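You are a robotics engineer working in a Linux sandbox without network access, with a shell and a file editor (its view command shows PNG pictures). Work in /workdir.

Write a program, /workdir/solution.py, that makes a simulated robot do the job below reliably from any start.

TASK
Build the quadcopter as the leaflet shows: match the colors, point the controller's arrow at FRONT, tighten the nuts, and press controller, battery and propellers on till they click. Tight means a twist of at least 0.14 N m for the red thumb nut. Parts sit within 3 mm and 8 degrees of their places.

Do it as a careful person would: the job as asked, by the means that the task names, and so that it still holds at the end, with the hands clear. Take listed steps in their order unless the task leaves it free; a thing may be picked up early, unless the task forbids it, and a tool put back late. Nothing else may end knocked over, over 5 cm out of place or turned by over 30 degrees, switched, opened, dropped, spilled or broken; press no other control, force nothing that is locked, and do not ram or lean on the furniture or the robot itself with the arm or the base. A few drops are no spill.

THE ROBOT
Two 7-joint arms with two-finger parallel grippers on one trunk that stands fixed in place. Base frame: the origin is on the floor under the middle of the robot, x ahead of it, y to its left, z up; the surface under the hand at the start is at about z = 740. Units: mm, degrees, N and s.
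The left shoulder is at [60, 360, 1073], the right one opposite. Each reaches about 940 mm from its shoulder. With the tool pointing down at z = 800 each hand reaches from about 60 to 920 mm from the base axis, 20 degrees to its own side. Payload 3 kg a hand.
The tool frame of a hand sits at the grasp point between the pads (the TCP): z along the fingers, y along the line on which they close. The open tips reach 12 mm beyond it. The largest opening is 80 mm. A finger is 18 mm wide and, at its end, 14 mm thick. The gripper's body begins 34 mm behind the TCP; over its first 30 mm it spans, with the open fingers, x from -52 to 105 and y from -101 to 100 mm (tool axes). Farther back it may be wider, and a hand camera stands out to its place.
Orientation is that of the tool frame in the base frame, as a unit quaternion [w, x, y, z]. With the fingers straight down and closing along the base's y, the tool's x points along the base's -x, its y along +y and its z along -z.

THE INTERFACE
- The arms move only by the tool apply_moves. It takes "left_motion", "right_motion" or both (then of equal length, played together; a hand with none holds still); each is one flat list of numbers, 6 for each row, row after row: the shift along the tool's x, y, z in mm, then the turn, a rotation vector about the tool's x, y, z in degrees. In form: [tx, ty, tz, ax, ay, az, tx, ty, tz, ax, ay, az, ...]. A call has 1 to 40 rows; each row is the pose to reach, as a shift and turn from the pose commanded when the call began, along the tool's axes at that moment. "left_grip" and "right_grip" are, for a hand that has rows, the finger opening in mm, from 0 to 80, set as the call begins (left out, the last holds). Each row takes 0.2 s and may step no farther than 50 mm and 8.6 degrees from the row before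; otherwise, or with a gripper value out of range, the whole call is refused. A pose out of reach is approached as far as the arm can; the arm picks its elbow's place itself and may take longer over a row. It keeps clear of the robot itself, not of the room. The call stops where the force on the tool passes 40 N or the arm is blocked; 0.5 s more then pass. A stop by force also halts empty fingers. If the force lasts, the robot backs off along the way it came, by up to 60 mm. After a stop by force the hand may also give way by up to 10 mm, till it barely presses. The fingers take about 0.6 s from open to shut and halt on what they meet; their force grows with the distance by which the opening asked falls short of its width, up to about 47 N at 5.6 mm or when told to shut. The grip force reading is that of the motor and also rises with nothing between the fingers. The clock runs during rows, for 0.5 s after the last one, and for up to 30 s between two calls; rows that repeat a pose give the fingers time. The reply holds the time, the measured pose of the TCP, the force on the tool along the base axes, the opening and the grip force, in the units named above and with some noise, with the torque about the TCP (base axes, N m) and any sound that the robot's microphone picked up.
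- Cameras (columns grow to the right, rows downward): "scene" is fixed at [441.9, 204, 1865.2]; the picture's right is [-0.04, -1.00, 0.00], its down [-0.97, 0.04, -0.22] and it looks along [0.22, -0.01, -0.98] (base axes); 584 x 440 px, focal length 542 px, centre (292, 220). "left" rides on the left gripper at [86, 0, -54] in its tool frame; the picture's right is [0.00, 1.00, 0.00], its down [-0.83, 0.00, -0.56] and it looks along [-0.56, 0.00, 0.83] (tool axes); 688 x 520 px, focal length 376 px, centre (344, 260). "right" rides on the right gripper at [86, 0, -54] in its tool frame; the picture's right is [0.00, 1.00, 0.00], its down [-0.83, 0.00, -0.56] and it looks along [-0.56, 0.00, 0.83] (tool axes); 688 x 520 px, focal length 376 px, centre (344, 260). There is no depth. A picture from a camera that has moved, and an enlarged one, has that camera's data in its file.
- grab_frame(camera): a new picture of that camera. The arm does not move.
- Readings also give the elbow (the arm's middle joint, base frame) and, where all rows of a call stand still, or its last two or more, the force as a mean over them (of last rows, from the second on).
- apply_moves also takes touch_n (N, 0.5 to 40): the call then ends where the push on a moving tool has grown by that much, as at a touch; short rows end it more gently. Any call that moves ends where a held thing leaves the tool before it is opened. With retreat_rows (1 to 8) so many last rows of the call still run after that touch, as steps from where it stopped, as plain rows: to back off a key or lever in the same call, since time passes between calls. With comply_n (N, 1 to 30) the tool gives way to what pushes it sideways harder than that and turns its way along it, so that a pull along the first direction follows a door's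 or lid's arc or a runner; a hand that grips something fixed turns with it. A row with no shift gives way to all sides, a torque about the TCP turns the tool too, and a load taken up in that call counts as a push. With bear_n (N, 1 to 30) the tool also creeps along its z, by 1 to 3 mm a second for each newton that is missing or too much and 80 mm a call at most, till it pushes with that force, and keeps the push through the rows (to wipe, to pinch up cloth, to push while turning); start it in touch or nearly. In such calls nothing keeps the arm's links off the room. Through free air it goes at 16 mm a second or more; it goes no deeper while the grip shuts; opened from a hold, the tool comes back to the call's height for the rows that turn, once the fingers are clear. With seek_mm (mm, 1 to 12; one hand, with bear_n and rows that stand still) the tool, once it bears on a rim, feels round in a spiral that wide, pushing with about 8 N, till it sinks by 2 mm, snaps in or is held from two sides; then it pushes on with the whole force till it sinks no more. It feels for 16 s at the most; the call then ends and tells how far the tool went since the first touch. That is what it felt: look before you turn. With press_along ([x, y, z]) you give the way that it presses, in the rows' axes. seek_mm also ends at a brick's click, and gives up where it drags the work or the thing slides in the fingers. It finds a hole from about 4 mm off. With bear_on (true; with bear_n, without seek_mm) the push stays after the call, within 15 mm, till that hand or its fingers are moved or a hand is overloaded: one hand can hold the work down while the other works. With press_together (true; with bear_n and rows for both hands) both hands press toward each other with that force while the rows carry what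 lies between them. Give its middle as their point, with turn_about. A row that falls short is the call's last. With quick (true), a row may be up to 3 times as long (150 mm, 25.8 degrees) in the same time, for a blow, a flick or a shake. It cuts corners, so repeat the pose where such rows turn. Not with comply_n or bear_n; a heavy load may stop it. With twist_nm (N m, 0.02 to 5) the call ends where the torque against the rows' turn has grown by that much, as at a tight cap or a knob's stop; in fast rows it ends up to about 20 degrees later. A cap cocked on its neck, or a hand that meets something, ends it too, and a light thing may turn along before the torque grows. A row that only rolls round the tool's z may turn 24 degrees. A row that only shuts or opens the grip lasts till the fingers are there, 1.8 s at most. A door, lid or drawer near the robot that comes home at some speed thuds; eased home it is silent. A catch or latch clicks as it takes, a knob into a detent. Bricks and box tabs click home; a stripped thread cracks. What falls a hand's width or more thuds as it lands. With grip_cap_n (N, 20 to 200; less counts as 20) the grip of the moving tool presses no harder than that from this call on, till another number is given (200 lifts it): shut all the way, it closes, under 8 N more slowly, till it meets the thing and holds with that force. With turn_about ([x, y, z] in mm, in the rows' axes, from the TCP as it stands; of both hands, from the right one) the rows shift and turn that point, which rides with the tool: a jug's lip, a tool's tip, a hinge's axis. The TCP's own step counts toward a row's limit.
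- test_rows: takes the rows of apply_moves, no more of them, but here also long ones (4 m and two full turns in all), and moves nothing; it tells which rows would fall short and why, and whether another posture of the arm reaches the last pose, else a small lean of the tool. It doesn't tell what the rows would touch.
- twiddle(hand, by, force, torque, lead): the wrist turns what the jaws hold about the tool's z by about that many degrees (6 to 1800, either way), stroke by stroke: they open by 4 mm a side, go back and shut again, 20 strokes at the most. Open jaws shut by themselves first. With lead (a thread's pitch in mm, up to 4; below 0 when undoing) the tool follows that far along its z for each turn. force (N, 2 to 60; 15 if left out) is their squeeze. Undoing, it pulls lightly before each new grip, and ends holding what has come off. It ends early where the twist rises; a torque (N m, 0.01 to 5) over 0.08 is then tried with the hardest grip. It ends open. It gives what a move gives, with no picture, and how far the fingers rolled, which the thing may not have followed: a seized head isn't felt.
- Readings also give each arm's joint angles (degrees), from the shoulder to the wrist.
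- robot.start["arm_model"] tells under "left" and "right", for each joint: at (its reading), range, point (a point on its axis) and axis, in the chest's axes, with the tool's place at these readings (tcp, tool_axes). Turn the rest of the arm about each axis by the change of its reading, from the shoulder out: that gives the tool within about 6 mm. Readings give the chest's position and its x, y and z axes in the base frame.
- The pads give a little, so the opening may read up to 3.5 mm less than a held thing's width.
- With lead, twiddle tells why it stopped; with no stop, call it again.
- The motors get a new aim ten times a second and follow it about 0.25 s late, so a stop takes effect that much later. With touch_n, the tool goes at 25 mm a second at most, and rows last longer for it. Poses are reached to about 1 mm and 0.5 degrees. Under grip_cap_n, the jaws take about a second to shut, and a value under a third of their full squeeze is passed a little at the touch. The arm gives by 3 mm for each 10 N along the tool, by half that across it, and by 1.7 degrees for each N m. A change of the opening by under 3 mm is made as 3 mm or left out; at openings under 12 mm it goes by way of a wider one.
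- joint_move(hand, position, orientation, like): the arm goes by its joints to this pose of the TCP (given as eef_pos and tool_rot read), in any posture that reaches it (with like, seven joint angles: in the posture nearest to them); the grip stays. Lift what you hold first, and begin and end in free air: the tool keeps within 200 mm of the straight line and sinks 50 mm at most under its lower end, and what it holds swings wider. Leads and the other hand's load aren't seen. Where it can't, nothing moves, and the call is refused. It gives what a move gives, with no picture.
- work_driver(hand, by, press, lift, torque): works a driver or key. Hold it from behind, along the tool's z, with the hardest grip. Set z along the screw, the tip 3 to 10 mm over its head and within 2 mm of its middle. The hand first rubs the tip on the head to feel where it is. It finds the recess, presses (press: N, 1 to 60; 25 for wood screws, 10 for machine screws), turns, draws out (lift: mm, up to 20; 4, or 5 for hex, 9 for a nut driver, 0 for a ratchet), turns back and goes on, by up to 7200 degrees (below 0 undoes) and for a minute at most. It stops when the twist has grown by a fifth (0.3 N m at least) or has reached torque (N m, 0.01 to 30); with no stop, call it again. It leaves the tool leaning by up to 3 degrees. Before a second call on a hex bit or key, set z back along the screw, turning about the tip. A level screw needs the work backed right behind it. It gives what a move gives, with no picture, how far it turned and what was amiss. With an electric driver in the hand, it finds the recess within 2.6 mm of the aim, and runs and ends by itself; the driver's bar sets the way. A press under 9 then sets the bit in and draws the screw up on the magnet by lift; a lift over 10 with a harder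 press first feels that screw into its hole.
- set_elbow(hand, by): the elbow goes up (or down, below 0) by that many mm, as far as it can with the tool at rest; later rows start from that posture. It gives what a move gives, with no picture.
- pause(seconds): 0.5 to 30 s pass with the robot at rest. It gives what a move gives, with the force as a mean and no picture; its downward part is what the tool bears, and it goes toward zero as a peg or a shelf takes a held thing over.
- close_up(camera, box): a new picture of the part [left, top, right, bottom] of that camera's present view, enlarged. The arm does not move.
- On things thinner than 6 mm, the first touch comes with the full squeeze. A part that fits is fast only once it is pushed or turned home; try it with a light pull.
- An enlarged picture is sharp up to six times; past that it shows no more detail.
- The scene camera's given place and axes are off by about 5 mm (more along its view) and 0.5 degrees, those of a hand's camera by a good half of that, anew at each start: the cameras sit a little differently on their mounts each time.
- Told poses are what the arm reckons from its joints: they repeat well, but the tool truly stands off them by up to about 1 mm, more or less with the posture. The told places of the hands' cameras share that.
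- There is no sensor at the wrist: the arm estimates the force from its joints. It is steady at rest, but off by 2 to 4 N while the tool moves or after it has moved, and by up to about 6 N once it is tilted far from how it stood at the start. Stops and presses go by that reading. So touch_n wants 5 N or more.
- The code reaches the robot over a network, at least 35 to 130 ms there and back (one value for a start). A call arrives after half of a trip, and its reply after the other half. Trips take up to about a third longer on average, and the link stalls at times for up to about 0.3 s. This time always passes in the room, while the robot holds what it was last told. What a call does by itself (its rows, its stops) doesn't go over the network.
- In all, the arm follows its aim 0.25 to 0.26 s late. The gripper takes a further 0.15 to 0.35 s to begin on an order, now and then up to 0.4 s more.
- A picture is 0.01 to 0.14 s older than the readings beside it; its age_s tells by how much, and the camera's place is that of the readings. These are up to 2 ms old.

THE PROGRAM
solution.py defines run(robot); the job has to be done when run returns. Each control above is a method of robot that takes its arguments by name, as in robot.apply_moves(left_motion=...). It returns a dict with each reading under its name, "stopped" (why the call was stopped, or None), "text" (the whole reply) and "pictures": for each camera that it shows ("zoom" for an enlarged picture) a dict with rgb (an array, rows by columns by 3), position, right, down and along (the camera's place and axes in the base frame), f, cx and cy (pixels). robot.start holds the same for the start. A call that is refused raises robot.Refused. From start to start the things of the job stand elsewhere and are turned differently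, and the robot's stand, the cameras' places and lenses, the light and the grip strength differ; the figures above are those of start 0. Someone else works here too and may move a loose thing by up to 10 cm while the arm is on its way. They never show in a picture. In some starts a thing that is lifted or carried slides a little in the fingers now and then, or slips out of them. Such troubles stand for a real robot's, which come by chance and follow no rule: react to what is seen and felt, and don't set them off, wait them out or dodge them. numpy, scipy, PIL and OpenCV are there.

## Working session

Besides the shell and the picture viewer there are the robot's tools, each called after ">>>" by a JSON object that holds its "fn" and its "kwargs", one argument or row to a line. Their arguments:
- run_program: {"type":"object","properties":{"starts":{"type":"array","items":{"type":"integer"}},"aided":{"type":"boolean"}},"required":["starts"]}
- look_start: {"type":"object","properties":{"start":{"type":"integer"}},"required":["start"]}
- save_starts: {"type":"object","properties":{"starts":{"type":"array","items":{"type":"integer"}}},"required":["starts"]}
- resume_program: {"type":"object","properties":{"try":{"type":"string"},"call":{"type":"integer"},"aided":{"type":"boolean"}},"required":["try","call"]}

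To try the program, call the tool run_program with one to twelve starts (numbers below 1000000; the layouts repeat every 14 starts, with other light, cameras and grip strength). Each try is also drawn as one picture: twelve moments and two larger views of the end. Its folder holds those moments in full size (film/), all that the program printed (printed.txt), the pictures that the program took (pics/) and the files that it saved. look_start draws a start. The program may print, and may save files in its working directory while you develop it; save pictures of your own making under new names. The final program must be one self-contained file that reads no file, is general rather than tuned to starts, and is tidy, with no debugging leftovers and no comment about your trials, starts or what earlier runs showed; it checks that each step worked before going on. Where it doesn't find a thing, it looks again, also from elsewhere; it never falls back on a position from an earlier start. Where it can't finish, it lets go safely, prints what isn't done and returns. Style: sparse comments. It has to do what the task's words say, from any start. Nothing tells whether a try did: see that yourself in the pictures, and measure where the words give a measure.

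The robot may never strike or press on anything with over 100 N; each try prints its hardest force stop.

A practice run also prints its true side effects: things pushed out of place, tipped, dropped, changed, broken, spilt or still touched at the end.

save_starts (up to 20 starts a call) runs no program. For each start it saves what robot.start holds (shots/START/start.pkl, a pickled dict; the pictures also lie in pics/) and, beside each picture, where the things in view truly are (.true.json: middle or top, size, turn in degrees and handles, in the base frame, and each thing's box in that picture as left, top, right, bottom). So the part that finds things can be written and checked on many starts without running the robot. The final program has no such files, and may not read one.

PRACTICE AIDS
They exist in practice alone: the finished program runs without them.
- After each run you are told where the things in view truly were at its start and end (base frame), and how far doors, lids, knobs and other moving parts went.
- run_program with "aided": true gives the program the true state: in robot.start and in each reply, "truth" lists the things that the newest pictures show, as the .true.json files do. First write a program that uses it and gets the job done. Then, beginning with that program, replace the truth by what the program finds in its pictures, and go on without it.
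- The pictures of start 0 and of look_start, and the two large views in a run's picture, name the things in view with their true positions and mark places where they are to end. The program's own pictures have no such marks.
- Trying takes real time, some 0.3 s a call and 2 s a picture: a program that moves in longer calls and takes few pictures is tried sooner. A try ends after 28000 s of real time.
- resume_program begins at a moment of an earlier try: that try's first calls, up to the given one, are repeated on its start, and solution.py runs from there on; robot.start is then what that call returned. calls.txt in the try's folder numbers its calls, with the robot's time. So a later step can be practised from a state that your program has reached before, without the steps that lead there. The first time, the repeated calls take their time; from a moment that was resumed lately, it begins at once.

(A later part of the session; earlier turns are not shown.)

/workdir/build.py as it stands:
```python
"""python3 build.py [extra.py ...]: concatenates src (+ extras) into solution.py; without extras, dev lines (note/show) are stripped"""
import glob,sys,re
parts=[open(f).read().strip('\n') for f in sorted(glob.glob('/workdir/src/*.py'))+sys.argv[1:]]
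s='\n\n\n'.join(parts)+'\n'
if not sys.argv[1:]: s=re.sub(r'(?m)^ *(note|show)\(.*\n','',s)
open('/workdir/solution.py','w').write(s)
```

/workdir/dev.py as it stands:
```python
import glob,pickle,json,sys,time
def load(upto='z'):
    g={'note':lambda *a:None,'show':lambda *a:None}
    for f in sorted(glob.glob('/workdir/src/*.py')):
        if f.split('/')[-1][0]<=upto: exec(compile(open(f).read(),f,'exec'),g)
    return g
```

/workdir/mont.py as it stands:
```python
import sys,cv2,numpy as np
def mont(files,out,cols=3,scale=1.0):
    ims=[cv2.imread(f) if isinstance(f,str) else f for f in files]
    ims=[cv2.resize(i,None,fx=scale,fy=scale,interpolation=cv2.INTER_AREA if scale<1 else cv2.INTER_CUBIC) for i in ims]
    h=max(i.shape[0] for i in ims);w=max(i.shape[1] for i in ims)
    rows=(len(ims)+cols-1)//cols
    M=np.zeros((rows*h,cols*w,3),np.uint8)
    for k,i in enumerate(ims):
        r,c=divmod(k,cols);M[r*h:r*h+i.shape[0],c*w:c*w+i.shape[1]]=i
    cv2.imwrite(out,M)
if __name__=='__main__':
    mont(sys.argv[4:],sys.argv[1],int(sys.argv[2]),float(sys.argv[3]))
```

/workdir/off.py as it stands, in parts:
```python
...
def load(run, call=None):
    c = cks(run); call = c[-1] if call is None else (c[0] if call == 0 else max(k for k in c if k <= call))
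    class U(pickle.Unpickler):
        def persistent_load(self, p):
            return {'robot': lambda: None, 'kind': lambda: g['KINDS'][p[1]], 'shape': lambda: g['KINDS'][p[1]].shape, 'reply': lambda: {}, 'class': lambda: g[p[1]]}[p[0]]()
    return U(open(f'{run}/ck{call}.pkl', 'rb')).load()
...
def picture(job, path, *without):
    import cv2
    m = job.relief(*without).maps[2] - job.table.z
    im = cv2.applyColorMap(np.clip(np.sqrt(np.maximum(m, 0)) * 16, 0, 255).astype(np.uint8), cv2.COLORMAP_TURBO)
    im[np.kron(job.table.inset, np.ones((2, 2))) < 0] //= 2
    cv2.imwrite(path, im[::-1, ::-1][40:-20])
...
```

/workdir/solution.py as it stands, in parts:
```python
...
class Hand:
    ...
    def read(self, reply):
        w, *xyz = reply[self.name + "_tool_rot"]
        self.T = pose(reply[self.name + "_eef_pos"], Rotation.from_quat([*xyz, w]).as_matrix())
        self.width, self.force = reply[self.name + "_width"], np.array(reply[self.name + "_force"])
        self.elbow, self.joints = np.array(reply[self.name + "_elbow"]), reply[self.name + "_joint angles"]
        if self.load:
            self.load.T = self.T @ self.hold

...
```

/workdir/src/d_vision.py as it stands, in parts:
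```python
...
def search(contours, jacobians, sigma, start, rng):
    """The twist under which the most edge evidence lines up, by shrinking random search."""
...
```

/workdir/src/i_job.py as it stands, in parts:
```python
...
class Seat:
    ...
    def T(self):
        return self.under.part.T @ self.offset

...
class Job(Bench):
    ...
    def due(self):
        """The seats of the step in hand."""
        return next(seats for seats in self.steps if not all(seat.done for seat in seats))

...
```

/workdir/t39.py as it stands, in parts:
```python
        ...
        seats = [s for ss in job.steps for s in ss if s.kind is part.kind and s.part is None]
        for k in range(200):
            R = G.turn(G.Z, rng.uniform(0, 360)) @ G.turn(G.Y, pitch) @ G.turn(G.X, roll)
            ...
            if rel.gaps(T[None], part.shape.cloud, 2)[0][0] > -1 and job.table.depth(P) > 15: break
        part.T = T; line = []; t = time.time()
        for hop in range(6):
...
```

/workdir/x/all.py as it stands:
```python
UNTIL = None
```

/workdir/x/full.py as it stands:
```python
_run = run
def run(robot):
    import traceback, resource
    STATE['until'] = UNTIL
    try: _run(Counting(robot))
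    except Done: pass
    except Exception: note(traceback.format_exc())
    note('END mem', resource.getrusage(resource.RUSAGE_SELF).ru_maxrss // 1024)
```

View /workdir/v/a.png

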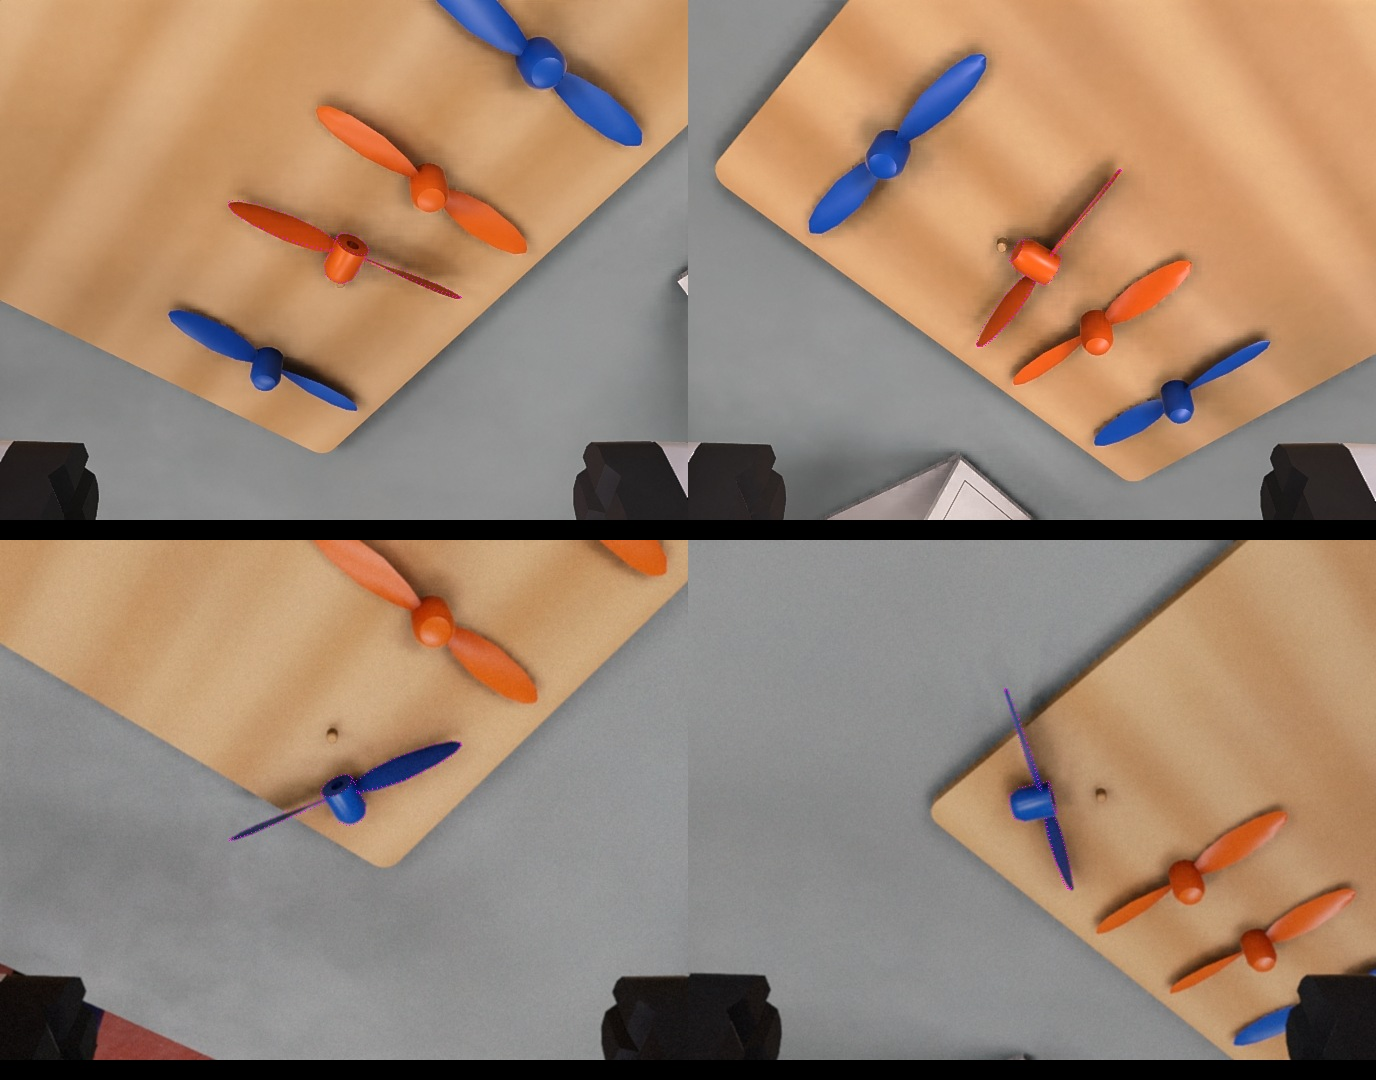

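```bash
cd /workdir; sed -e 's/^        part.T = T; line/        line/' -e 's/^        for k in range(200):/        P = part.middle\n        for k in range(0):/' t39.py > t56.py; (N=1 python3 t56.py runs/031_start133 1277 orange_propeller 0,0 & N=1 python3 t56.py runs/031_start137 1190 blue_propeller 0,0; wait) 2>&1 | cut -c1-250; N=1 python3 t56.py runs/031_start137 1218 blue_propeller 0,0 | cut -c1-250; python3 - <<'E'
import off, numpy as np
g = off.g; G = type('G', (), g)
job = off.load('runs/031_start137', 1218)
print(job.plate.T[:2,3], [(s.T[:2,3].round(), s.done) for s in job.due()], [b.kind.name for b in job.loose])
off.picture(job, 'v/a.png')
E
```

```text
blue propeller 0,0 [ 813. -195.] [ 161. -171.]  r4 w14 0>0 t0 1s
orange propeller 0,0 [ 789. -409.] [ 230. -368.]  r21 w17 3>0 t90 |  r9 w14 15>45 t30 |  r1 w14 0>0 t0 17s
blue propeller 0,0 [ 840. -388.] [ 260. -337.]  r31 w17 27>30 t90 |  r21 w14 15>45 t30 |  l12 w14 22>22 t0 |  l5 w14 22>22 t1 45s
[722.78  21.8 ] [(array([829.,  67.]), False), (array([674., 126.]), True), (array([616., -23.]), True), (array([769., -84.]), True)] ['blue propeller']
```

View /workdir/v/a.png

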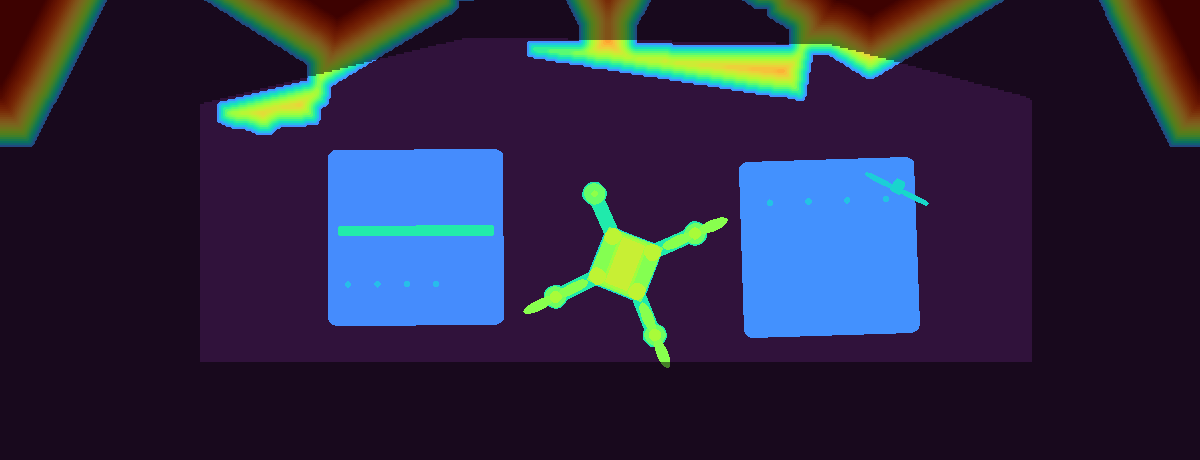

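```bash
cd /workdir
python3 build.py x/dev.py x/full.py x/all.py; python3 -c "import ast;ast.parse(open('solution.py').read())"
```

```text
(no output)
```

>>> {"fn": "run_program", "kwargs": {
  "starts": [142,143,144,146,147,148,149,150,151,152]
}}

```text
start 142: the program ran to its end; ended at 1797 s after 1143 calls; force stops 0; side effects: none; picture: runs/032_start142/film.png
truly, at the start (base frame, mm): quadcopter belly plate middle [800.0, 131.0, 773.0], turned -79.0 degrees; orange motor arm middle [805.0, 635.0, 760.0], turned -64.0 degrees; deck spacer middle [736.0, 530.0, 758.0], turned -18.0 degrees; blue motor arm middle [818.0, 464.0, 777.0], turned 0.0 degrees; deck spacer middle [699.0, 591.0, 750.0], turned 98.0 degrees; orange motor arm middle [857.0, 333.0, 763.0], turned -1.0 degrees; deck spacer middle [713.0, 486.0, 758.0], turned 167.0 degrees; blue motor arm middle [818.0, 406.0, 777.0], turned 0.0 degrees; deck spacer middle [723.0, 430.0, 758.0], turned -67.0 degrees; battery deck middle [669.0, -68.0, 754.0], turned 8.0 degrees; orange propeller middle [830.0, -158.0, 757.0], turned -7.0 degrees; red thumb nut middle [715.0, -233.0, 758.0], turned -97.0 degrees; blue propeller middle [837.0, -101.0, 757.0], turned -7.0 degrees; red thumb nut middle [697.0, -301.0, 758.0], turned -117.0 degrees; orange propeller middle [822.0, -216.0, 757.0], turned -7.0 degrees; red thumb nut middle [662.0, -226.0, 758.0], turned -97.0 degrees
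truly, at the end (base frame, mm): quadcopter belly plate middle [686.0, 69.0, 773.0], turned -95.0 degrees; orange motor arm middle [637.0, 124.0, 770.0], turned 133.0 degrees; deck spacer middle [651.0, 40.0, 782.0], turned -20.0 degrees; blue motor arm middle [741.0, 117.0, 770.0], turned 42.0 degrees; deck spacer middle [720.0, 98.0, 782.0], turned -133.0 degrees; orange motor arm middle [733.0, 13.0, 770.0], turned -50.0 degrees; deck spacer middle [657.0, 103.0, 782.0], turned -107.0 degrees; blue motor arm middle [629.0, 22.0, 770.0], turned -141.0 degrees; deck spacer middle [714.0, 34.0, 782.0], turned -19.0 degrees; battery deck middle [686.0, 69.0, 798.0], turned -95.0 degrees; orange propeller middle [609.0, 154.0, 799.0], turned -47.0 degrees; red thumb nut middle [657.0, 104.0, 805.0], turned -169.0 degrees; blue propeller middle [772.0, 145.0, 799.0], turned -138.0 degrees; red thumb nut middle [720.0, 98.0, 805.0], turned -166.0 degrees; orange propeller middle [759.0, -19.0, 799.0], turned 129.0 degrees; red thumb nut middle [651.0, 40.0, 805.0], turned 151.0 degrees
The quadcopter is built.

start 143: the program ran to its end; ended at 2135 s after 1376 calls; force stops 0; side effects: none; picture: runs/032_start143/film.png
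truly, at the start (base frame, mm): quadcopter belly plate middle [746.0, 103.0, 773.0], turned -179.0 degrees; orange motor arm middle [827.0, 509.0, 763.0], turned 99.0 degrees; deck spacer middle [646.0, 413.0, 758.0], turned 88.0 degrees; blue motor arm middle [768.0, 414.0, 777.0], turned 0.0 degrees; deck spacer middle [687.0, 387.0, 758.0], turned -33.0 degrees; orange motor arm middle [854.0, 268.0, 760.0], turned -127.0 degrees; deck spacer middle [671.0, 529.0, 750.0], turned 78.0 degrees; blue motor arm middle [768.0, 356.0, 777.0], turned 0.0 degrees; deck spacer middle [613.0, 485.0, 758.0], turned -33.0 degrees; battery deck middle [635.0, -160.0, 754.0], turned -88.0 degrees; orange propeller middle [767.0, -207.0, 757.0], turned 2.0 degrees; red thumb nut middle [665.0, -299.0, 758.0], turned -88.0 degrees; blue propeller middle [765.0, -149.0, 757.0], turned 2.0 degrees; red thumb nut middle [667.0, -349.0, 758.0], turned -88.0 degrees; orange propeller middle [768.0, -265.0, 757.0], turned 2.0 degrees; red thumb nut middle [611.0, -301.0, 758.0], turned -88.0 degrees
truly, at the end (base frame, mm): quadcopter belly plate middle [641.0, 17.0, 773.0], turned -94.0 degrees; orange motor arm middle [592.0, 71.0, 770.0], turned 133.0 degrees; deck spacer middle [612.0, 51.0, 782.0], turned -76.0 degrees; blue motor arm middle [586.0, -31.0, 770.0], turned -138.0 degrees; deck spacer middle [676.0, 47.0, 782.0], turned 134.0 degrees; orange motor arm middle [690.0, -38.0, 770.0], turned -47.0 degrees; blue motor arm middle [697.0, 67.0, 770.0], turned 43.0 degrees; deck spacer middle [607.0, -12.0, 782.0], turned -1.0 degrees; battery deck middle [642.0, 17.0, 798.0], turned 85.0 degrees; orange propeller middle [719.0, -68.0, 799.0], turned 132.0 degrees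; red thumb nut middle [607.0, -12.0, 805.0], turned 84.0 degrees; blue propeller middle [556.0, -59.0, 799.0], turned 42.0 degrees; red thumb nut middle [676.0, 47.0, 805.0], turned -64.0 degrees; orange propeller middle [564.0, 102.0, 799.0], turned 134.0 degrees; red thumb nut middle [671.0, -17.0, 805.0], turned -72.0 degrees; blue propeller middle [727.0, 95.0, 799.0], turned 43.0 degrees
Trouble: the blue arm has shifted in the fingers
Trouble: the orange arm slipped out of the fingers
The quadcopter is built.

start 144: the program ran to its end; ended at 2170 s after 1399 calls; force stops 0; side effects: none; picture: runs/032_start144/film.png
truly, at the start (base frame, mm): quadcopter belly plate middle [694.0, 144.0, 773.0], turned 141.0 degrees; orange motor arm middle [761.0, 465.0, 777.0], turned -2.0 degrees; deck spacer middle [696.0, 540.0, 750.0], turned -30.0 degrees; blue motor arm middle [638.0, 357.0, 768.0], turned 178.0 degrees; deck spacer middle [799.0, 551.0, 750.0], turned 160.0 degrees; orange motor arm middle [867.0, 343.0, 760.0], turned 109.0 degrees; deck spacer middle [833.0, 546.0, 750.0], turned -75.0 degrees; blue motor arm middle [579.0, 518.0, 758.0], turned -73.0 degrees; deck spacer middle [675.0, 466.0, 758.0], turned 58.0 degrees; battery deck middle [653.0, -159.0, 754.0], turned -87.0 degrees; orange propeller middle [785.0, -203.0, 757.0], turned 3.0 degrees; red thumb nut middle [686.0, -297.0, 758.0], turned -87.0 degrees; blue propeller middle [782.0, -145.0, 757.0], turned 3.0 degrees; red thumb nut middle [704.0, -343.0, 758.0], turned 24.0 degrees; orange propeller middle [788.0, -261.0, 757.0], turned 3.0 degrees; red thumb nut middle [632.0, -300.0, 758.0], turned -87.0 degrees
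truly, at the end (base frame, mm): quadcopter belly plate middle [630.0, 18.0, 773.0], turned -94.0 degrees; orange motor arm middle [678.0, -38.0, 770.0], turned -49.0 degrees; deck spacer middle [600.0, 52.0, 782.0], turned 55.0 degrees; blue motor arm middle [685.0, 67.0, 770.0], turned 43.0 degrees; deck spacer middle [596.0, -12.0, 782.0], turned -137.0 degrees; orange motor arm middle [581.0, 73.0, 770.0], turned 133.0 degrees; blue motor arm middle [575.0, -31.0, 770.0], turned -138.0 degrees; deck spacer middle [664.0, 48.0, 782.0], turned -149.0 degrees; battery deck middle [631.0, 18.0, 798.0], turned 86.0 degrees; orange propeller middle [552.0, 103.0, 799.0], turned -46.0 degrees; red thumb nut middle [664.0, 48.0, 805.0], turned -101.0 degrees; blue propeller middle [545.0, -59.0, 799.0], turned -138.0 degrees; red thumb nut middle [596.0, -11.0, 805.0], turned 139.0 degrees; orange propeller middle [705.0, -69.0, 799.0], turned -49.0 degrees; red thumb nut middle [660.0, -16.0, 805.0], turned 23.0 degrees; blue propeller middle [716.0, 96.0, 799.0], turned -137.0 degrees
Trouble: the orange arm has shifted in the fingers
Trouble: the controller slipped out of the fingers
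The quadcopter is built.

start 146: the program ran to its end; ended at 2013 s after 1312 calls; force stops 0; side effects: none; picture: runs/032_start146/film.png
truly, at the start (base frame, mm): quadcopter belly plate middle [713.0, 95.0, 773.0], turned 4.0 degrees; orange motor arm middle [716.0, 574.0, 775.0], turned 108.0 degrees; deck spacer middle [614.0, 507.0, 758.0], turned 179.0 degrees; blue motor arm middle [774.0, 600.0, 758.0], turned -99.0 degrees; deck spacer middle [609.0, 443.0, 758.0], turned -25.0 degrees; orange motor arm middle [750.0, 224.0, 753.0], turned 165.0 degrees; deck spacer middle [844.0, 474.0, 758.0], turned 51.0 degrees; blue motor arm middle [768.0, 406.0, 777.0], turned 0.0 degrees; deck spacer middle [641.0, 592.0, 750.0], turned -76.0 degrees; battery deck middle [638.0, -106.0, 754.0], turned -81.0 degrees; orange propeller middle [774.0, -136.0, 757.0], turned 9.0 degrees; red thumb nut middle [685.0, -240.0, 758.0], turned -81.0 degrees; blue propeller middle [765.0, -79.0, 757.0], turned 9.0 degrees; red thumb nut middle [690.0, -306.0, 758.0], turned -21.0 degrees; orange propeller middle [783.0, -193.0, 757.0], turned 9.0 degrees; red thumb nut middle [632.0, -248.0, 758.0], turned -81.0 degrees
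truly, at the end (base frame, mm): quadcopter belly plate middle [626.0, 86.0, 773.0], turned -94.0 degrees; orange motor arm middle [674.0, 30.0, 770.0], turned -50.0 degrees; deck spacer middle [593.0, 56.0, 782.0], turned -127.0 degrees; blue motor arm middle [571.0, 38.0, 770.0], turned -140.0 degrees; deck spacer middle [596.0, 120.0, 782.0], turned 52.0 degrees; orange motor arm middle [577.0, 140.0, 770.0], turned 134.0 degrees; deck spacer middle [656.0, 51.0, 782.0], turned 126.0 degrees; blue motor arm middle [681.0, 135.0, 770.0], turned 41.0 degrees; deck spacer middle [660.0, 116.0, 782.0], turned -106.0 degrees; battery deck middle [627.0, 86.0, 798.0], turned 86.0 degrees; orange propeller middle [548.0, 170.0, 799.0], turned 135.0 degrees; red thumb nut middle [656.0, 52.0, 805.0], turned 127.0 degrees; blue propeller middle [712.0, 162.0, 799.0], turned 41.0 degrees; red thumb nut middle [592.0, 56.0, 805.0], turned 129.0 degrees; orange propeller middle [701.0, -2.0, 799.0], turned -50.0 degrees; red thumb nut middle [660.0, 116.0, 805.0], turned 16.0 degrees
Trouble: the spacer slipped out of the fingers
The quadcopter is built.

start 147: the program ran to its end; ended at 1851 s after 1194 calls; force stops 0; side effects: none; picture: runs/032_start147/film.png
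truly, at the start (base frame, mm): quadcopter belly plate middle [664.0, -97.0, 773.0], turned -139.0 degrees; orange motor arm middle [778.0, 316.0, 777.0], turned -3.0 degrees; deck spacer middle [562.0, 300.0, 750.0], turned -163.0 degrees; blue motor arm middle [776.0, 258.0, 777.0], turned -3.0 degrees; deck spacer middle [680.0, 211.0, 758.0], turned 84.0 degrees; orange motor arm middle [806.0, 30.0, 753.0], turned -1.0 degrees; deck spacer middle [694.0, 398.0, 750.0], turned -53.0 degrees; blue motor arm middle [806.0, 185.0, 766.0], turned 174.0 degrees; deck spacer middle [765.0, 396.0, 750.0], turned -126.0 degrees; battery deck middle [662.0, -318.0, 754.0], turned -87.0 degrees; orange propeller middle [794.0, -363.0, 757.0], turned 3.0 degrees; red thumb nut middle [694.0, -457.0, 758.0], turned -87.0 degrees; blue propeller middle [791.0, -305.0, 757.0], turned 3.0 degrees; red thumb nut middle [697.0, -507.0, 758.0], turned -87.0 degrees; orange propeller middle [790.0, -409.0, 755.0], turned 14.0 degrees; red thumb nut middle [640.0, -459.0, 758.0], turned -87.0 degrees
truly, at the end (base frame, mm): quadcopter belly plate middle [642.0, -14.0, 773.0], turned -92.0 degrees; orange motor arm middle [693.0, -67.0, 770.0], turned -45.0 degrees; deck spacer middle [672.0, -47.0, 782.0], turned -100.0 degrees; blue motor arm middle [588.0, -64.0, 770.0], turned -137.0 degrees; deck spacer middle [675.0, 16.0, 782.0], turned 18.0 degrees; orange motor arm middle [590.0, 39.0, 770.0], turned 135.0 degrees; deck spacer middle [611.0, 19.0, 782.0], turned 39.0 degrees; blue motor arm middle [695.0, 36.0, 770.0], turned 45.0 degrees; battery deck middle [641.0, -15.0, 798.0], turned 88.0 degrees; orange propeller middle [722.0, -96.0, 799.0], turned -45.0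 degrees; red thumb nut middle [608.0, -45.0, 805.0], turned 11.0 degrees; blue propeller middle [558.0, -93.0, 799.0], turned 43.0 degrees; red thumb nut middle [672.0, -48.0, 805.0], turned 37.0 degrees; orange propeller middle [561.0, 68.0, 799.0], turned -44.0 degrees; red thumb nut middle [611.0, 19.0, 805.0], turned 23.0 degrees; blue propeller middle [724.0, 65.0, 799.0], turned 44.0 degrees
The quadcopter is built.

start 148: the program ran to its end; ended at 2129 s after 1394 calls; force stops 0; side effects: none; picture: runs/032_start148/film.png
truly, at the start (base frame, mm): quadcopter belly plate middle [818.0, 161.0, 773.0], turned -92.0 degrees; orange motor arm middle [723.0, 588.0, 760.0], turned 166.0 degrees; deck spacer middle [695.0, 537.0, 758.0], turned -90.0 degrees; blue motor arm middle [877.0, 563.0, 763.0], turned 101.0 degrees; deck spacer middle [721.0, 493.0, 758.0], turned 114.0 degrees; orange motor arm middle [847.0, 259.0, 760.0], turned 146.0 degrees; deck spacer middle [684.0, 419.0, 758.0], turned 110.0 degrees; blue motor arm middle [805.0, 450.0, 777.0], turned 5.0 degrees; deck spacer middle [663.0, 478.0, 758.0], turned 118.0 degrees; battery deck middle [698.0, -99.0, 754.0], turned -85.0 degrees; orange propeller middle [832.0, -139.0, 757.0], turned 5.0 degrees; red thumb nut middle [754.0, -245.0, 758.0], turned 46.0 degrees; blue propeller middle [827.0, -81.0, 757.0], turned 5.0 degrees; red thumb nut middle [740.0, -286.0, 758.0], turned -85.0 degrees; orange propeller middle [837.0, -196.0, 757.0], turned 5.0 degrees; red thumb nut middle [682.0, -241.0, 758.0], turned -85.0 degrees
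truly, at the end (base frame, mm): quadcopter belly plate middle [682.0, 77.0, 773.0], turned -94.0 degrees; orange motor arm middle [632.0, 131.0, 770.0], turned 134.0 degrees; deck spacer middle [653.0, 111.0, 782.0], turned -38.0 degrees; blue motor arm middle [737.0, 126.0, 770.0], turned 41.0 degrees; deck spacer middle [648.0, 47.0, 782.0], turned 149.0 degrees; orange motor arm middle [731.0, 22.0, 770.0], turned -49.0 degrees; deck spacer middle [712.0, 43.0, 782.0], turned 123.0 degrees; blue motor arm middle [627.0, 28.0, 770.0], turned -137.0 degrees; deck spacer middle [716.0, 107.0, 782.0], turned 83.0 degrees; battery deck middle [682.0, 77.0, 798.0], turned -94.0 degrees; orange propeller middle [603.0, 161.0, 799.0], turned 135.0 degrees; red thumb nut middle [648.0, 47.0, 805.0], turned -18.0 degrees; blue propeller middle [769.0, 153.0, 799.0], turned -139.0 degrees; red thumb nut middle [712.0, 43.0, 805.0], turned 45.0 degrees; orange propeller middle [758.0, -9.0, 799.0], turned -50.0 degrees; red thumb nut middle [652.0, 111.0, 805.0], turned -61.0 degrees
Trouble: the plate slipped out of the fingers
Trouble: the nut slipped out of the fingers
The quadcopter is built.

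start 149: the program ran to its end; ended at 2854 s after 1639 calls; force stops 0; side effects: none; picture: runs/032_start149/film.png
truly, at the start (base frame, mm): quadcopter belly plate middle [732.0, 44.0, 773.0], turned 5.0 degrees; orange motor arm middle [867.0, 373.0, 764.0], turned -175.0 degrees; deck spacer middle [876.0, 438.0, 746.0], turned -1.0 degrees; blue motor arm middle [818.0, 314.0, 777.0], turned 0.0 degrees; deck spacer middle [685.0, 285.0, 758.0], turned 137.0 degrees; orange motor arm middle [921.0, 180.0, 753.0], turned -82.0 degrees; deck spacer middle [787.0, 428.0, 750.0], turned 87.0 degrees; blue motor arm middle [690.0, 400.0, 768.0], turned 176.0 degrees; deck spacer middle [660.0, 353.0, 758.0], turned -90.0 degrees; battery deck middle [679.0, -252.0, 754.0], turned -94.0 degrees; orange propeller middle [805.0, -311.0, 757.0], turned -4.0 degrees; red thumb nut middle [696.0, -393.0, 758.0], turned -94.0 degrees; blue propeller middle [809.0, -253.0, 757.0], turned -4.0 degrees; red thumb nut middle [704.0, -459.0, 758.0], turned 28.0 degrees; orange propeller middle [801.0, -369.0, 757.0], turned -4.0 degrees; red thumb nut middle [642.0, -390.0, 758.0], turned -94.0 degrees
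truly, at the end (base frame, mm): quadcopter belly plate middle [697.0, 5.0, 773.0], turned -96.0 degrees; orange motor arm middle [650.0, 61.0, 770.0], turned 130.0 degrees; deck spacer middle [662.0, -24.0, 782.0], turned 135.0 degrees; blue motor arm middle [641.0, -43.0, 770.0], turned -139.0 degrees; deck spacer middle [732.0, 33.0, 782.0], turned 96.0 degrees; orange motor arm middle [745.0, -51.0, 770.0], turned -48.0 degrees; deck spacer middle [726.0, -30.0, 782.0], turned -28.0 degrees; blue motor arm middle [754.0, 51.0, 770.0], turned 39.0 degrees; deck spacer middle [668.0, 40.0, 782.0], turned -129.0 degrees; battery deck middle [697.0, 5.0, 798.0], turned 84.0 degrees; orange propeller middle [773.0, -81.0, 799.0], turned 132.0 degrees; red thumb nut middle [662.0, -24.0, 805.0], turned 157.0 degrees; blue propeller middle [609.0, -70.0, 799.0], turned 41.0 degrees; red thumb nut middle [726.0, -30.0, 805.0], turned 111.0 degrees; orange propeller middle [624.0, 93.0, 799.0], turned 131.0 degrees; red thumb nut middle [732.0, 34.0, 805.0], turned -74.0 degrees
Trouble: the blue arm slipped out of the fingers
Trouble: the spacer slipped out of the fingers
Trouble: the spacer is not in the fingers as it should be
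Trouble: the nut slipped out of the fingers
The quadcopter is built.

start 150: the program ran to its end; ended at 1957 s after 1274 calls; force stops 1, the hardest at 42 N; side effects: none; picture: runs/032_start150/film.png
truly, at the start (base frame, mm): quadcopter belly plate middle [745.0, -13.0, 773.0], turned -58.0 degrees; orange motor arm middle [741.0, 419.0, 763.0], turned 69.0 degrees; deck spacer middle [870.0, 443.0, 750.0], turned -178.0 degrees; blue motor arm middle [789.0, 263.0, 777.0], turned 78.0 degrees; deck spacer middle [866.0, 345.0, 758.0], turned 150.0 degrees; orange motor arm middle [800.0, 99.0, 753.0], turned 21.0 degrees; deck spacer middle [729.0, 312.0, 758.0], turned 113.0 degrees; blue motor arm middle [630.0, 223.0, 759.0], turned -13.0 degrees; deck spacer middle [685.0, 385.0, 758.0], turned -44.0 degrees; battery deck middle [655.0, -233.0, 754.0], turned 127.0 degrees; orange propeller middle [826.0, -283.0, 757.0], turned 5.0 degrees; red thumb nut middle [730.0, -381.0, 758.0], turned -85.0 degrees; blue propeller middle [821.0, -226.0, 757.0], turned 5.0 degrees; red thumb nut middle [752.0, -421.0, 758.0], turned 76.0 degrees; orange propeller middle [831.0, -341.0, 757.0], turned 5.0 degrees; red thumb nut middle [676.0, -386.0, 758.0], turned -85.0 degrees
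truly, at the end (base frame, mm): quadcopter belly plate middle [695.0, -16.0, 773.0], turned -95.0 degrees; orange motor arm middle [646.0, 39.0, 770.0], turned 132.0 degrees; deck spacer middle [724.0, -50.0, 782.0], turned 91.0 degrees; blue motor arm middle [639.0, -65.0, 770.0], turned -138.0 degrees; deck spacer middle [660.0, -45.0, 782.0], turned -150.0 degrees; orange motor arm middle [742.0, -72.0, 770.0], turned -49.0 degrees; deck spacer middle [730.0, 13.0, 782.0], turned 92.0 degrees; blue motor arm middle [751.0, 32.0, 770.0], turned 41.0 degrees; deck spacer middle [666.0, 19.0, 782.0], turned -59.0 degrees; battery deck middle [695.0, -16.0, 798.0], turned 85.0 degrees; orange propeller middle [769.0, -103.0, 799.0], turned -49.0 degrees; red thumb nut middle [666.0, 19.0, 805.0], turned 4.0 degrees; blue propeller middle [782.0, 59.0, 799.0], turned 42.0 degrees; red thumb nut middle [660.0, -45.0, 805.0], turned 122.0 degrees; orange propeller middle [618.0, 70.0, 799.0], turned 134.0 degrees; red thumb nut middle [724.0, -51.0, 805.0], turned 28.0 degrees
Trouble: the blue arm slipped out of the fingers
The quadcopter is built.

start 151: the program ran to its end; ended at 1894 s after 1230 calls; force stops 0; side effects: none; picture: runs/032_start151/film.png
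truly, at the start (base frame, mm): quadcopter belly plate middle [736.0, 9.0, 773.0], turned -72.0 degrees; orange motor arm middle [828.0, 499.0, 758.0], turned -99.0 degrees; deck spacer middle [680.0, 464.0, 758.0], turned 112.0 degrees; blue motor arm middle [856.0, 373.0, 766.0], turned -167.0 degrees; deck spacer middle [741.0, 498.0, 750.0], turned 150.0 degrees; orange motor arm middle [815.0, 147.0, 760.0], turned 98.0 degrees; deck spacer middle [728.0, 419.0, 758.0], turned 113.0 degrees; blue motor arm middle [818.0, 306.0, 777.0], turned 0.0 degrees; deck spacer middle [660.0, 365.0, 758.0], turned 19.0 degrees; battery deck middle [683.0, -206.0, 754.0], turned -88.0 degrees; orange propeller middle [815.0, -253.0, 757.0], turned 2.0 degrees; red thumb nut middle [714.0, -346.0, 758.0], turned -88.0 degrees; blue propeller middle [813.0, -195.0, 757.0], turned 2.0 degrees; red thumb nut middle [715.0, -395.0, 758.0], turned -88.0 degrees; orange propeller middle [817.0, -311.0, 757.0], turned 2.0 degrees; red thumb nut middle [660.0, -347.0, 758.0], turned -88.0 degrees
truly, at the end (base frame, mm): quadcopter belly plate middle [688.0, -1.0, 773.0], turned -94.0 degrees; orange motor arm middle [638.0, 53.0, 770.0], turned 133.0 degrees; deck spacer middle [653.0, -31.0, 782.0], turned -144.0 degrees; blue motor arm middle [742.0, 48.0, 770.0], turned 43.0 degrees; orange motor arm middle [737.0, -56.0, 770.0], turned -47.0 degrees; deck spacer middle [658.0, 33.0, 782.0], turned -147.0 degrees; blue motor arm middle [633.0, -50.0, 770.0], turned -137.0 degrees; deck spacer middle [722.0, 28.0, 782.0], turned 33.0 degrees; battery deck middle [688.0, -2.0, 798.0], turned 86.0 degrees; orange propeller middle [765.0, -86.0, 799.0], turned -48.0 degrees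; red thumb nut middle [717.0, -36.0, 805.0], turned 51.0 degrees; blue propeller middle [603.0, -78.0, 799.0], turned 42.0 degrees; red thumb nut middle [722.0, 28.0, 805.0], turned 105.0 degrees; orange propeller middle [610.0, 83.0, 799.0], turned 134.0 degrees; red thumb nut middle [653.0, -31.0, 805.0], turned 67.0 degrees; blue propeller middle [773.0, 76.0, 799.0], turned -138.0 degrees
The quadcopter is built.

start 152: the program ran to its end; ended at 1924 s after 1230 calls; force stops 0; side effects: none; picture: runs/032_start152/film.png
truly, at the start (base frame, mm): quadcopter belly plate middle [708.0, -30.0, 773.0], turned 119.0 degrees; orange motor arm middle [767.0, 483.0, 758.0], turned -99.0 degrees; deck spacer middle [830.0, 454.0, 758.0], turned 78.0 degrees; blue motor arm middle [767.0, 364.0, 777.0], turned 0.0 degrees; deck spacer middle [698.0, 464.0, 758.0], turned 117.0 degrees; orange motor arm middle [692.0, 214.0, 758.0], turned -64.0 degrees; deck spacer middle [712.0, 424.0, 758.0], turned -167.0 degrees; blue motor arm middle [767.0, 306.0, 777.0], turned 0.0 degrees; deck spacer middle [610.0, 473.0, 750.0], turned -19.0 degrees; battery deck middle [629.0, -203.0, 754.0], turned 25.0 degrees; orange propeller middle [796.0, -257.0, 757.0], turned 2.0 degrees; red thumb nut middle [695.0, -350.0, 758.0], turned -88.0 degrees; blue propeller middle [794.0, -199.0, 757.0], turned 2.0 degrees; red thumb nut middle [692.0, -409.0, 758.0], turned 4.0 degrees; orange propeller middle [798.0, -315.0, 757.0], turned 2.0 degrees; red thumb nut middle [642.0, -352.0, 758.0], turned -88.0 degrees
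truly, at the end (base frame, mm): quadcopter belly plate middle [649.0, 5.0, 773.0], turned -98.0 degrees; orange motor arm middle [694.0, -52.0, 770.0], turned -50.0 degrees; deck spacer middle [613.0, -22.0, 782.0], turned 4.0 degrees; blue motor arm middle [591.0, -39.0, 770.0], turned -142.0 degrees; deck spacer middle [685.0, 32.0, 782.0], turned 154.0 degrees; orange motor arm middle [604.0, 64.0, 770.0], turned 128.0 degrees; blue motor arm middle [707.0, 50.0, 770.0], turned 38.0 degrees; deck spacer middle [621.0, 42.0, 782.0], turned -172.0 degrees; battery deck middle [648.0, 5.0, 798.0], turned -98.0 degrees; orange propeller middle [720.0, -84.0, 799.0], turned 129.0 degrees; red thumb nut middle [621.0, 42.0, 805.0], turned 110.0 degrees; blue propeller middle [739.0, 75.0, 799.0], turned 39.0 degrees; red thumb nut middle [685.0, 33.0, 805.0], turned 114.0 degrees; orange propeller middle [578.0, 97.0, 799.0], turned 129.0 degrees; red thumb nut middle [676.0, -31.0, 805.0], turned -107.0 degrees; blue propeller middle [558.0, -65.0, 799.0], turned 38.0 degrees
The quadcopter is built.
```

```bash
cd /workdir; cp -r src src_v8; cat t34.py t35.py; python3 t34.py runs/032 2>&1 | tail -50 | cut -c1-200; ls runs/032_start142 | grep -v "^s[0-9]\|^ck"; ls runs/032_start142/film
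```

```text
import sys,glob,re,numpy as np
for d in sorted(glob.glob(f'runs/{sys.argv[1]}_*')):
    out=[];cur=[];idle=None;last=None
    for l in open(d+'/dev.txt'):
        if 'twist [' in l: last=np.array([float(v) for v in l.split('twist [')[1].split(']')[0].split()]); 
        m=re.search(r' turn (\d+) (\d+) (\S+) (True|False)',l)
        if m and last is not None and int(m[1])>2130:
            cur.append(f"{m[1]}:{last[1:].mean()-float(m[3]):.2f}")
            if m[4]=='True': out.append(' '.join(cur)); cur=[]
    print(d[-3:],' | '.join(out))
"""montage of the views after the controller's mount and at the end"""
import sys,glob,re,cv2
from mont import mont
ims=[]
for d in sorted(glob.glob(f'runs/{sys.argv[1]}_*')):
    L=open(d+'/dev.txt').read().split('\n')
    i=[k for k,l in enumerate(L) if 'plan controller' in l]
    if not i: continue
    n=[int(l[1:].split()[0]) for l in L[i[-1]:] if ' check ' in l][0]
    im=cv2.imread(f'{d}/s{n:04d}_reg.jpg')[:520,:688].copy(); cv2.putText(im,d[-3:],(10,40),0,1.4,(255,255,255),3); ims.append(im)
mont(ims,'v/a.png',4,0.6)
calls.txt
dev.txt
film
film.png
pics
printed.txt
solution.py
trace.txt
00_0s.png
01_83s.png
02_123s.png
03_203s.png
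04_283s.png
05_438s.png
06_602s.png
07_889s.png
08_1039s.png
09_1282s.png
10_1519s.png
11_1797s.png
```

```bash
cd /workdir; cat > t34.py <<'E'
import sys,glob,re,numpy as np
for d in sorted(glob.glob(f'runs/{sys.argv[1]}_*')):
    out=[];cur=[];last=None;snaps=0;prev=''
    for l in open(d+'/dev.txt'):
        if 'twist [' in l: last=np.array([float(v) for v in l.split('twist [')[1].split(']')[0].split()])
        m=re.search(r' turn (\d+) (\d+) (\S+) (\d) ',l)
        if m and 'twist [' in prev:
            cur.append(f"{last[1:].mean():.2f}")
            if m[4]=='2': out.append(f"({m[3]}) "+' '.join(cur)); cur=[]
        snaps+=bool(re.search(r"said .*heard.*(snap|click)",l))
        if 'said' not in l: prev=l
        if re.search('crack|thud',l) and 'said' in l: out.append('!'+l.split('said')[1].strip()[:40])
    print(d[-3:],snaps,' | '.join(out))
E
python3 t34.py 032; python3 t35.py 032; grep -h "drift" runs/032_*/dev.txt | python3 -c "
import sys,re,numpy as np
v=np.array([[float(l.split('drift ')[1].split()[0])]+[float(x) for x in l.split('[')[2].split(']')[0].split()] for l in sys.stdin])
print(len(v), np.percentile(v[:,0],[0,1,50]), np.percentile(np.hypot(v[:,1],v[:,2]),[50,90,99,100]))"
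```

```text
142 6 (-0.14) -0.14 0.03 0.17 | (-0.03) -0.03 0.06 0.10 0.11 | (-0.05) -0.05 0.12 0.10 | (-0.06) -0.06 0.07 0.18
143 6 (0.02) 0.02 0.26 0.27 | (0.01) 0.01 0.15 0.21 | (-0.01) -0.01 0.21 0.38 | (0.09) 0.09 0.27 0.31
144 6 (-0.01) -0.01 0.13 0.17 | (-0.06) -0.06 0.16 0.23 | (0.04) 0.04 0.27 0.34 | (0.09) 0.09 0.25 0.27
146 6 (0.05) 0.05 0.20 0.31 | (0.07) 0.07 0.21 0.35 | (0.05) 0.05 0.28 0.36 | (0.12) 0.12 0.21 0.39
147 6 (0.08) 0.08 0.26 0.30 | (0.04) 0.04 0.23 0.31 | (0.16) 0.16 0.31 0.45 | (0.21) 0.21 0.27 0.43 0.48
148 6 (0.12) 0.12 0.31 0.43 | (0.14) 0.14 0.27 0.32 | (-0.17) -0.17 -0.01 -0.05 | (-0.24) -0.24 -0.07 -0.08
149 6 (0.1) 0.10 0.28 0.33 | (0.1) 0.10 0.29 0.33 | (-0.09) -0.09 0.22 0.21 | (-0.04) -0.04 0.13 0.12
150 6 (0.03) 0.03 0.15 0.31 | (0.17) 0.17 0.29 0.38 | (0.15) 0.15 0.26 0.39 | (0.02) 0.02 0.10 0.30 0.21
151 6 (0.02) 0.02 0.11 0.26 | (0.0) 0.00 0.21 0.21 | (0.1) 0.10 0.18 0.31 0.28 | (0.09) 0.09 0.22 0.37
152 6 (0.03) 0.03 0.17 0.34 | (0.05) 0.05 0.17 0.25 | (0.06) 0.06 0.21 0.28 | (0.07) 0.07 0.12 0.27 0.29
365 [0.5    0.5164 0.65  ] [0.70710678 1.36014705 2.0450127  3.04138127]
```

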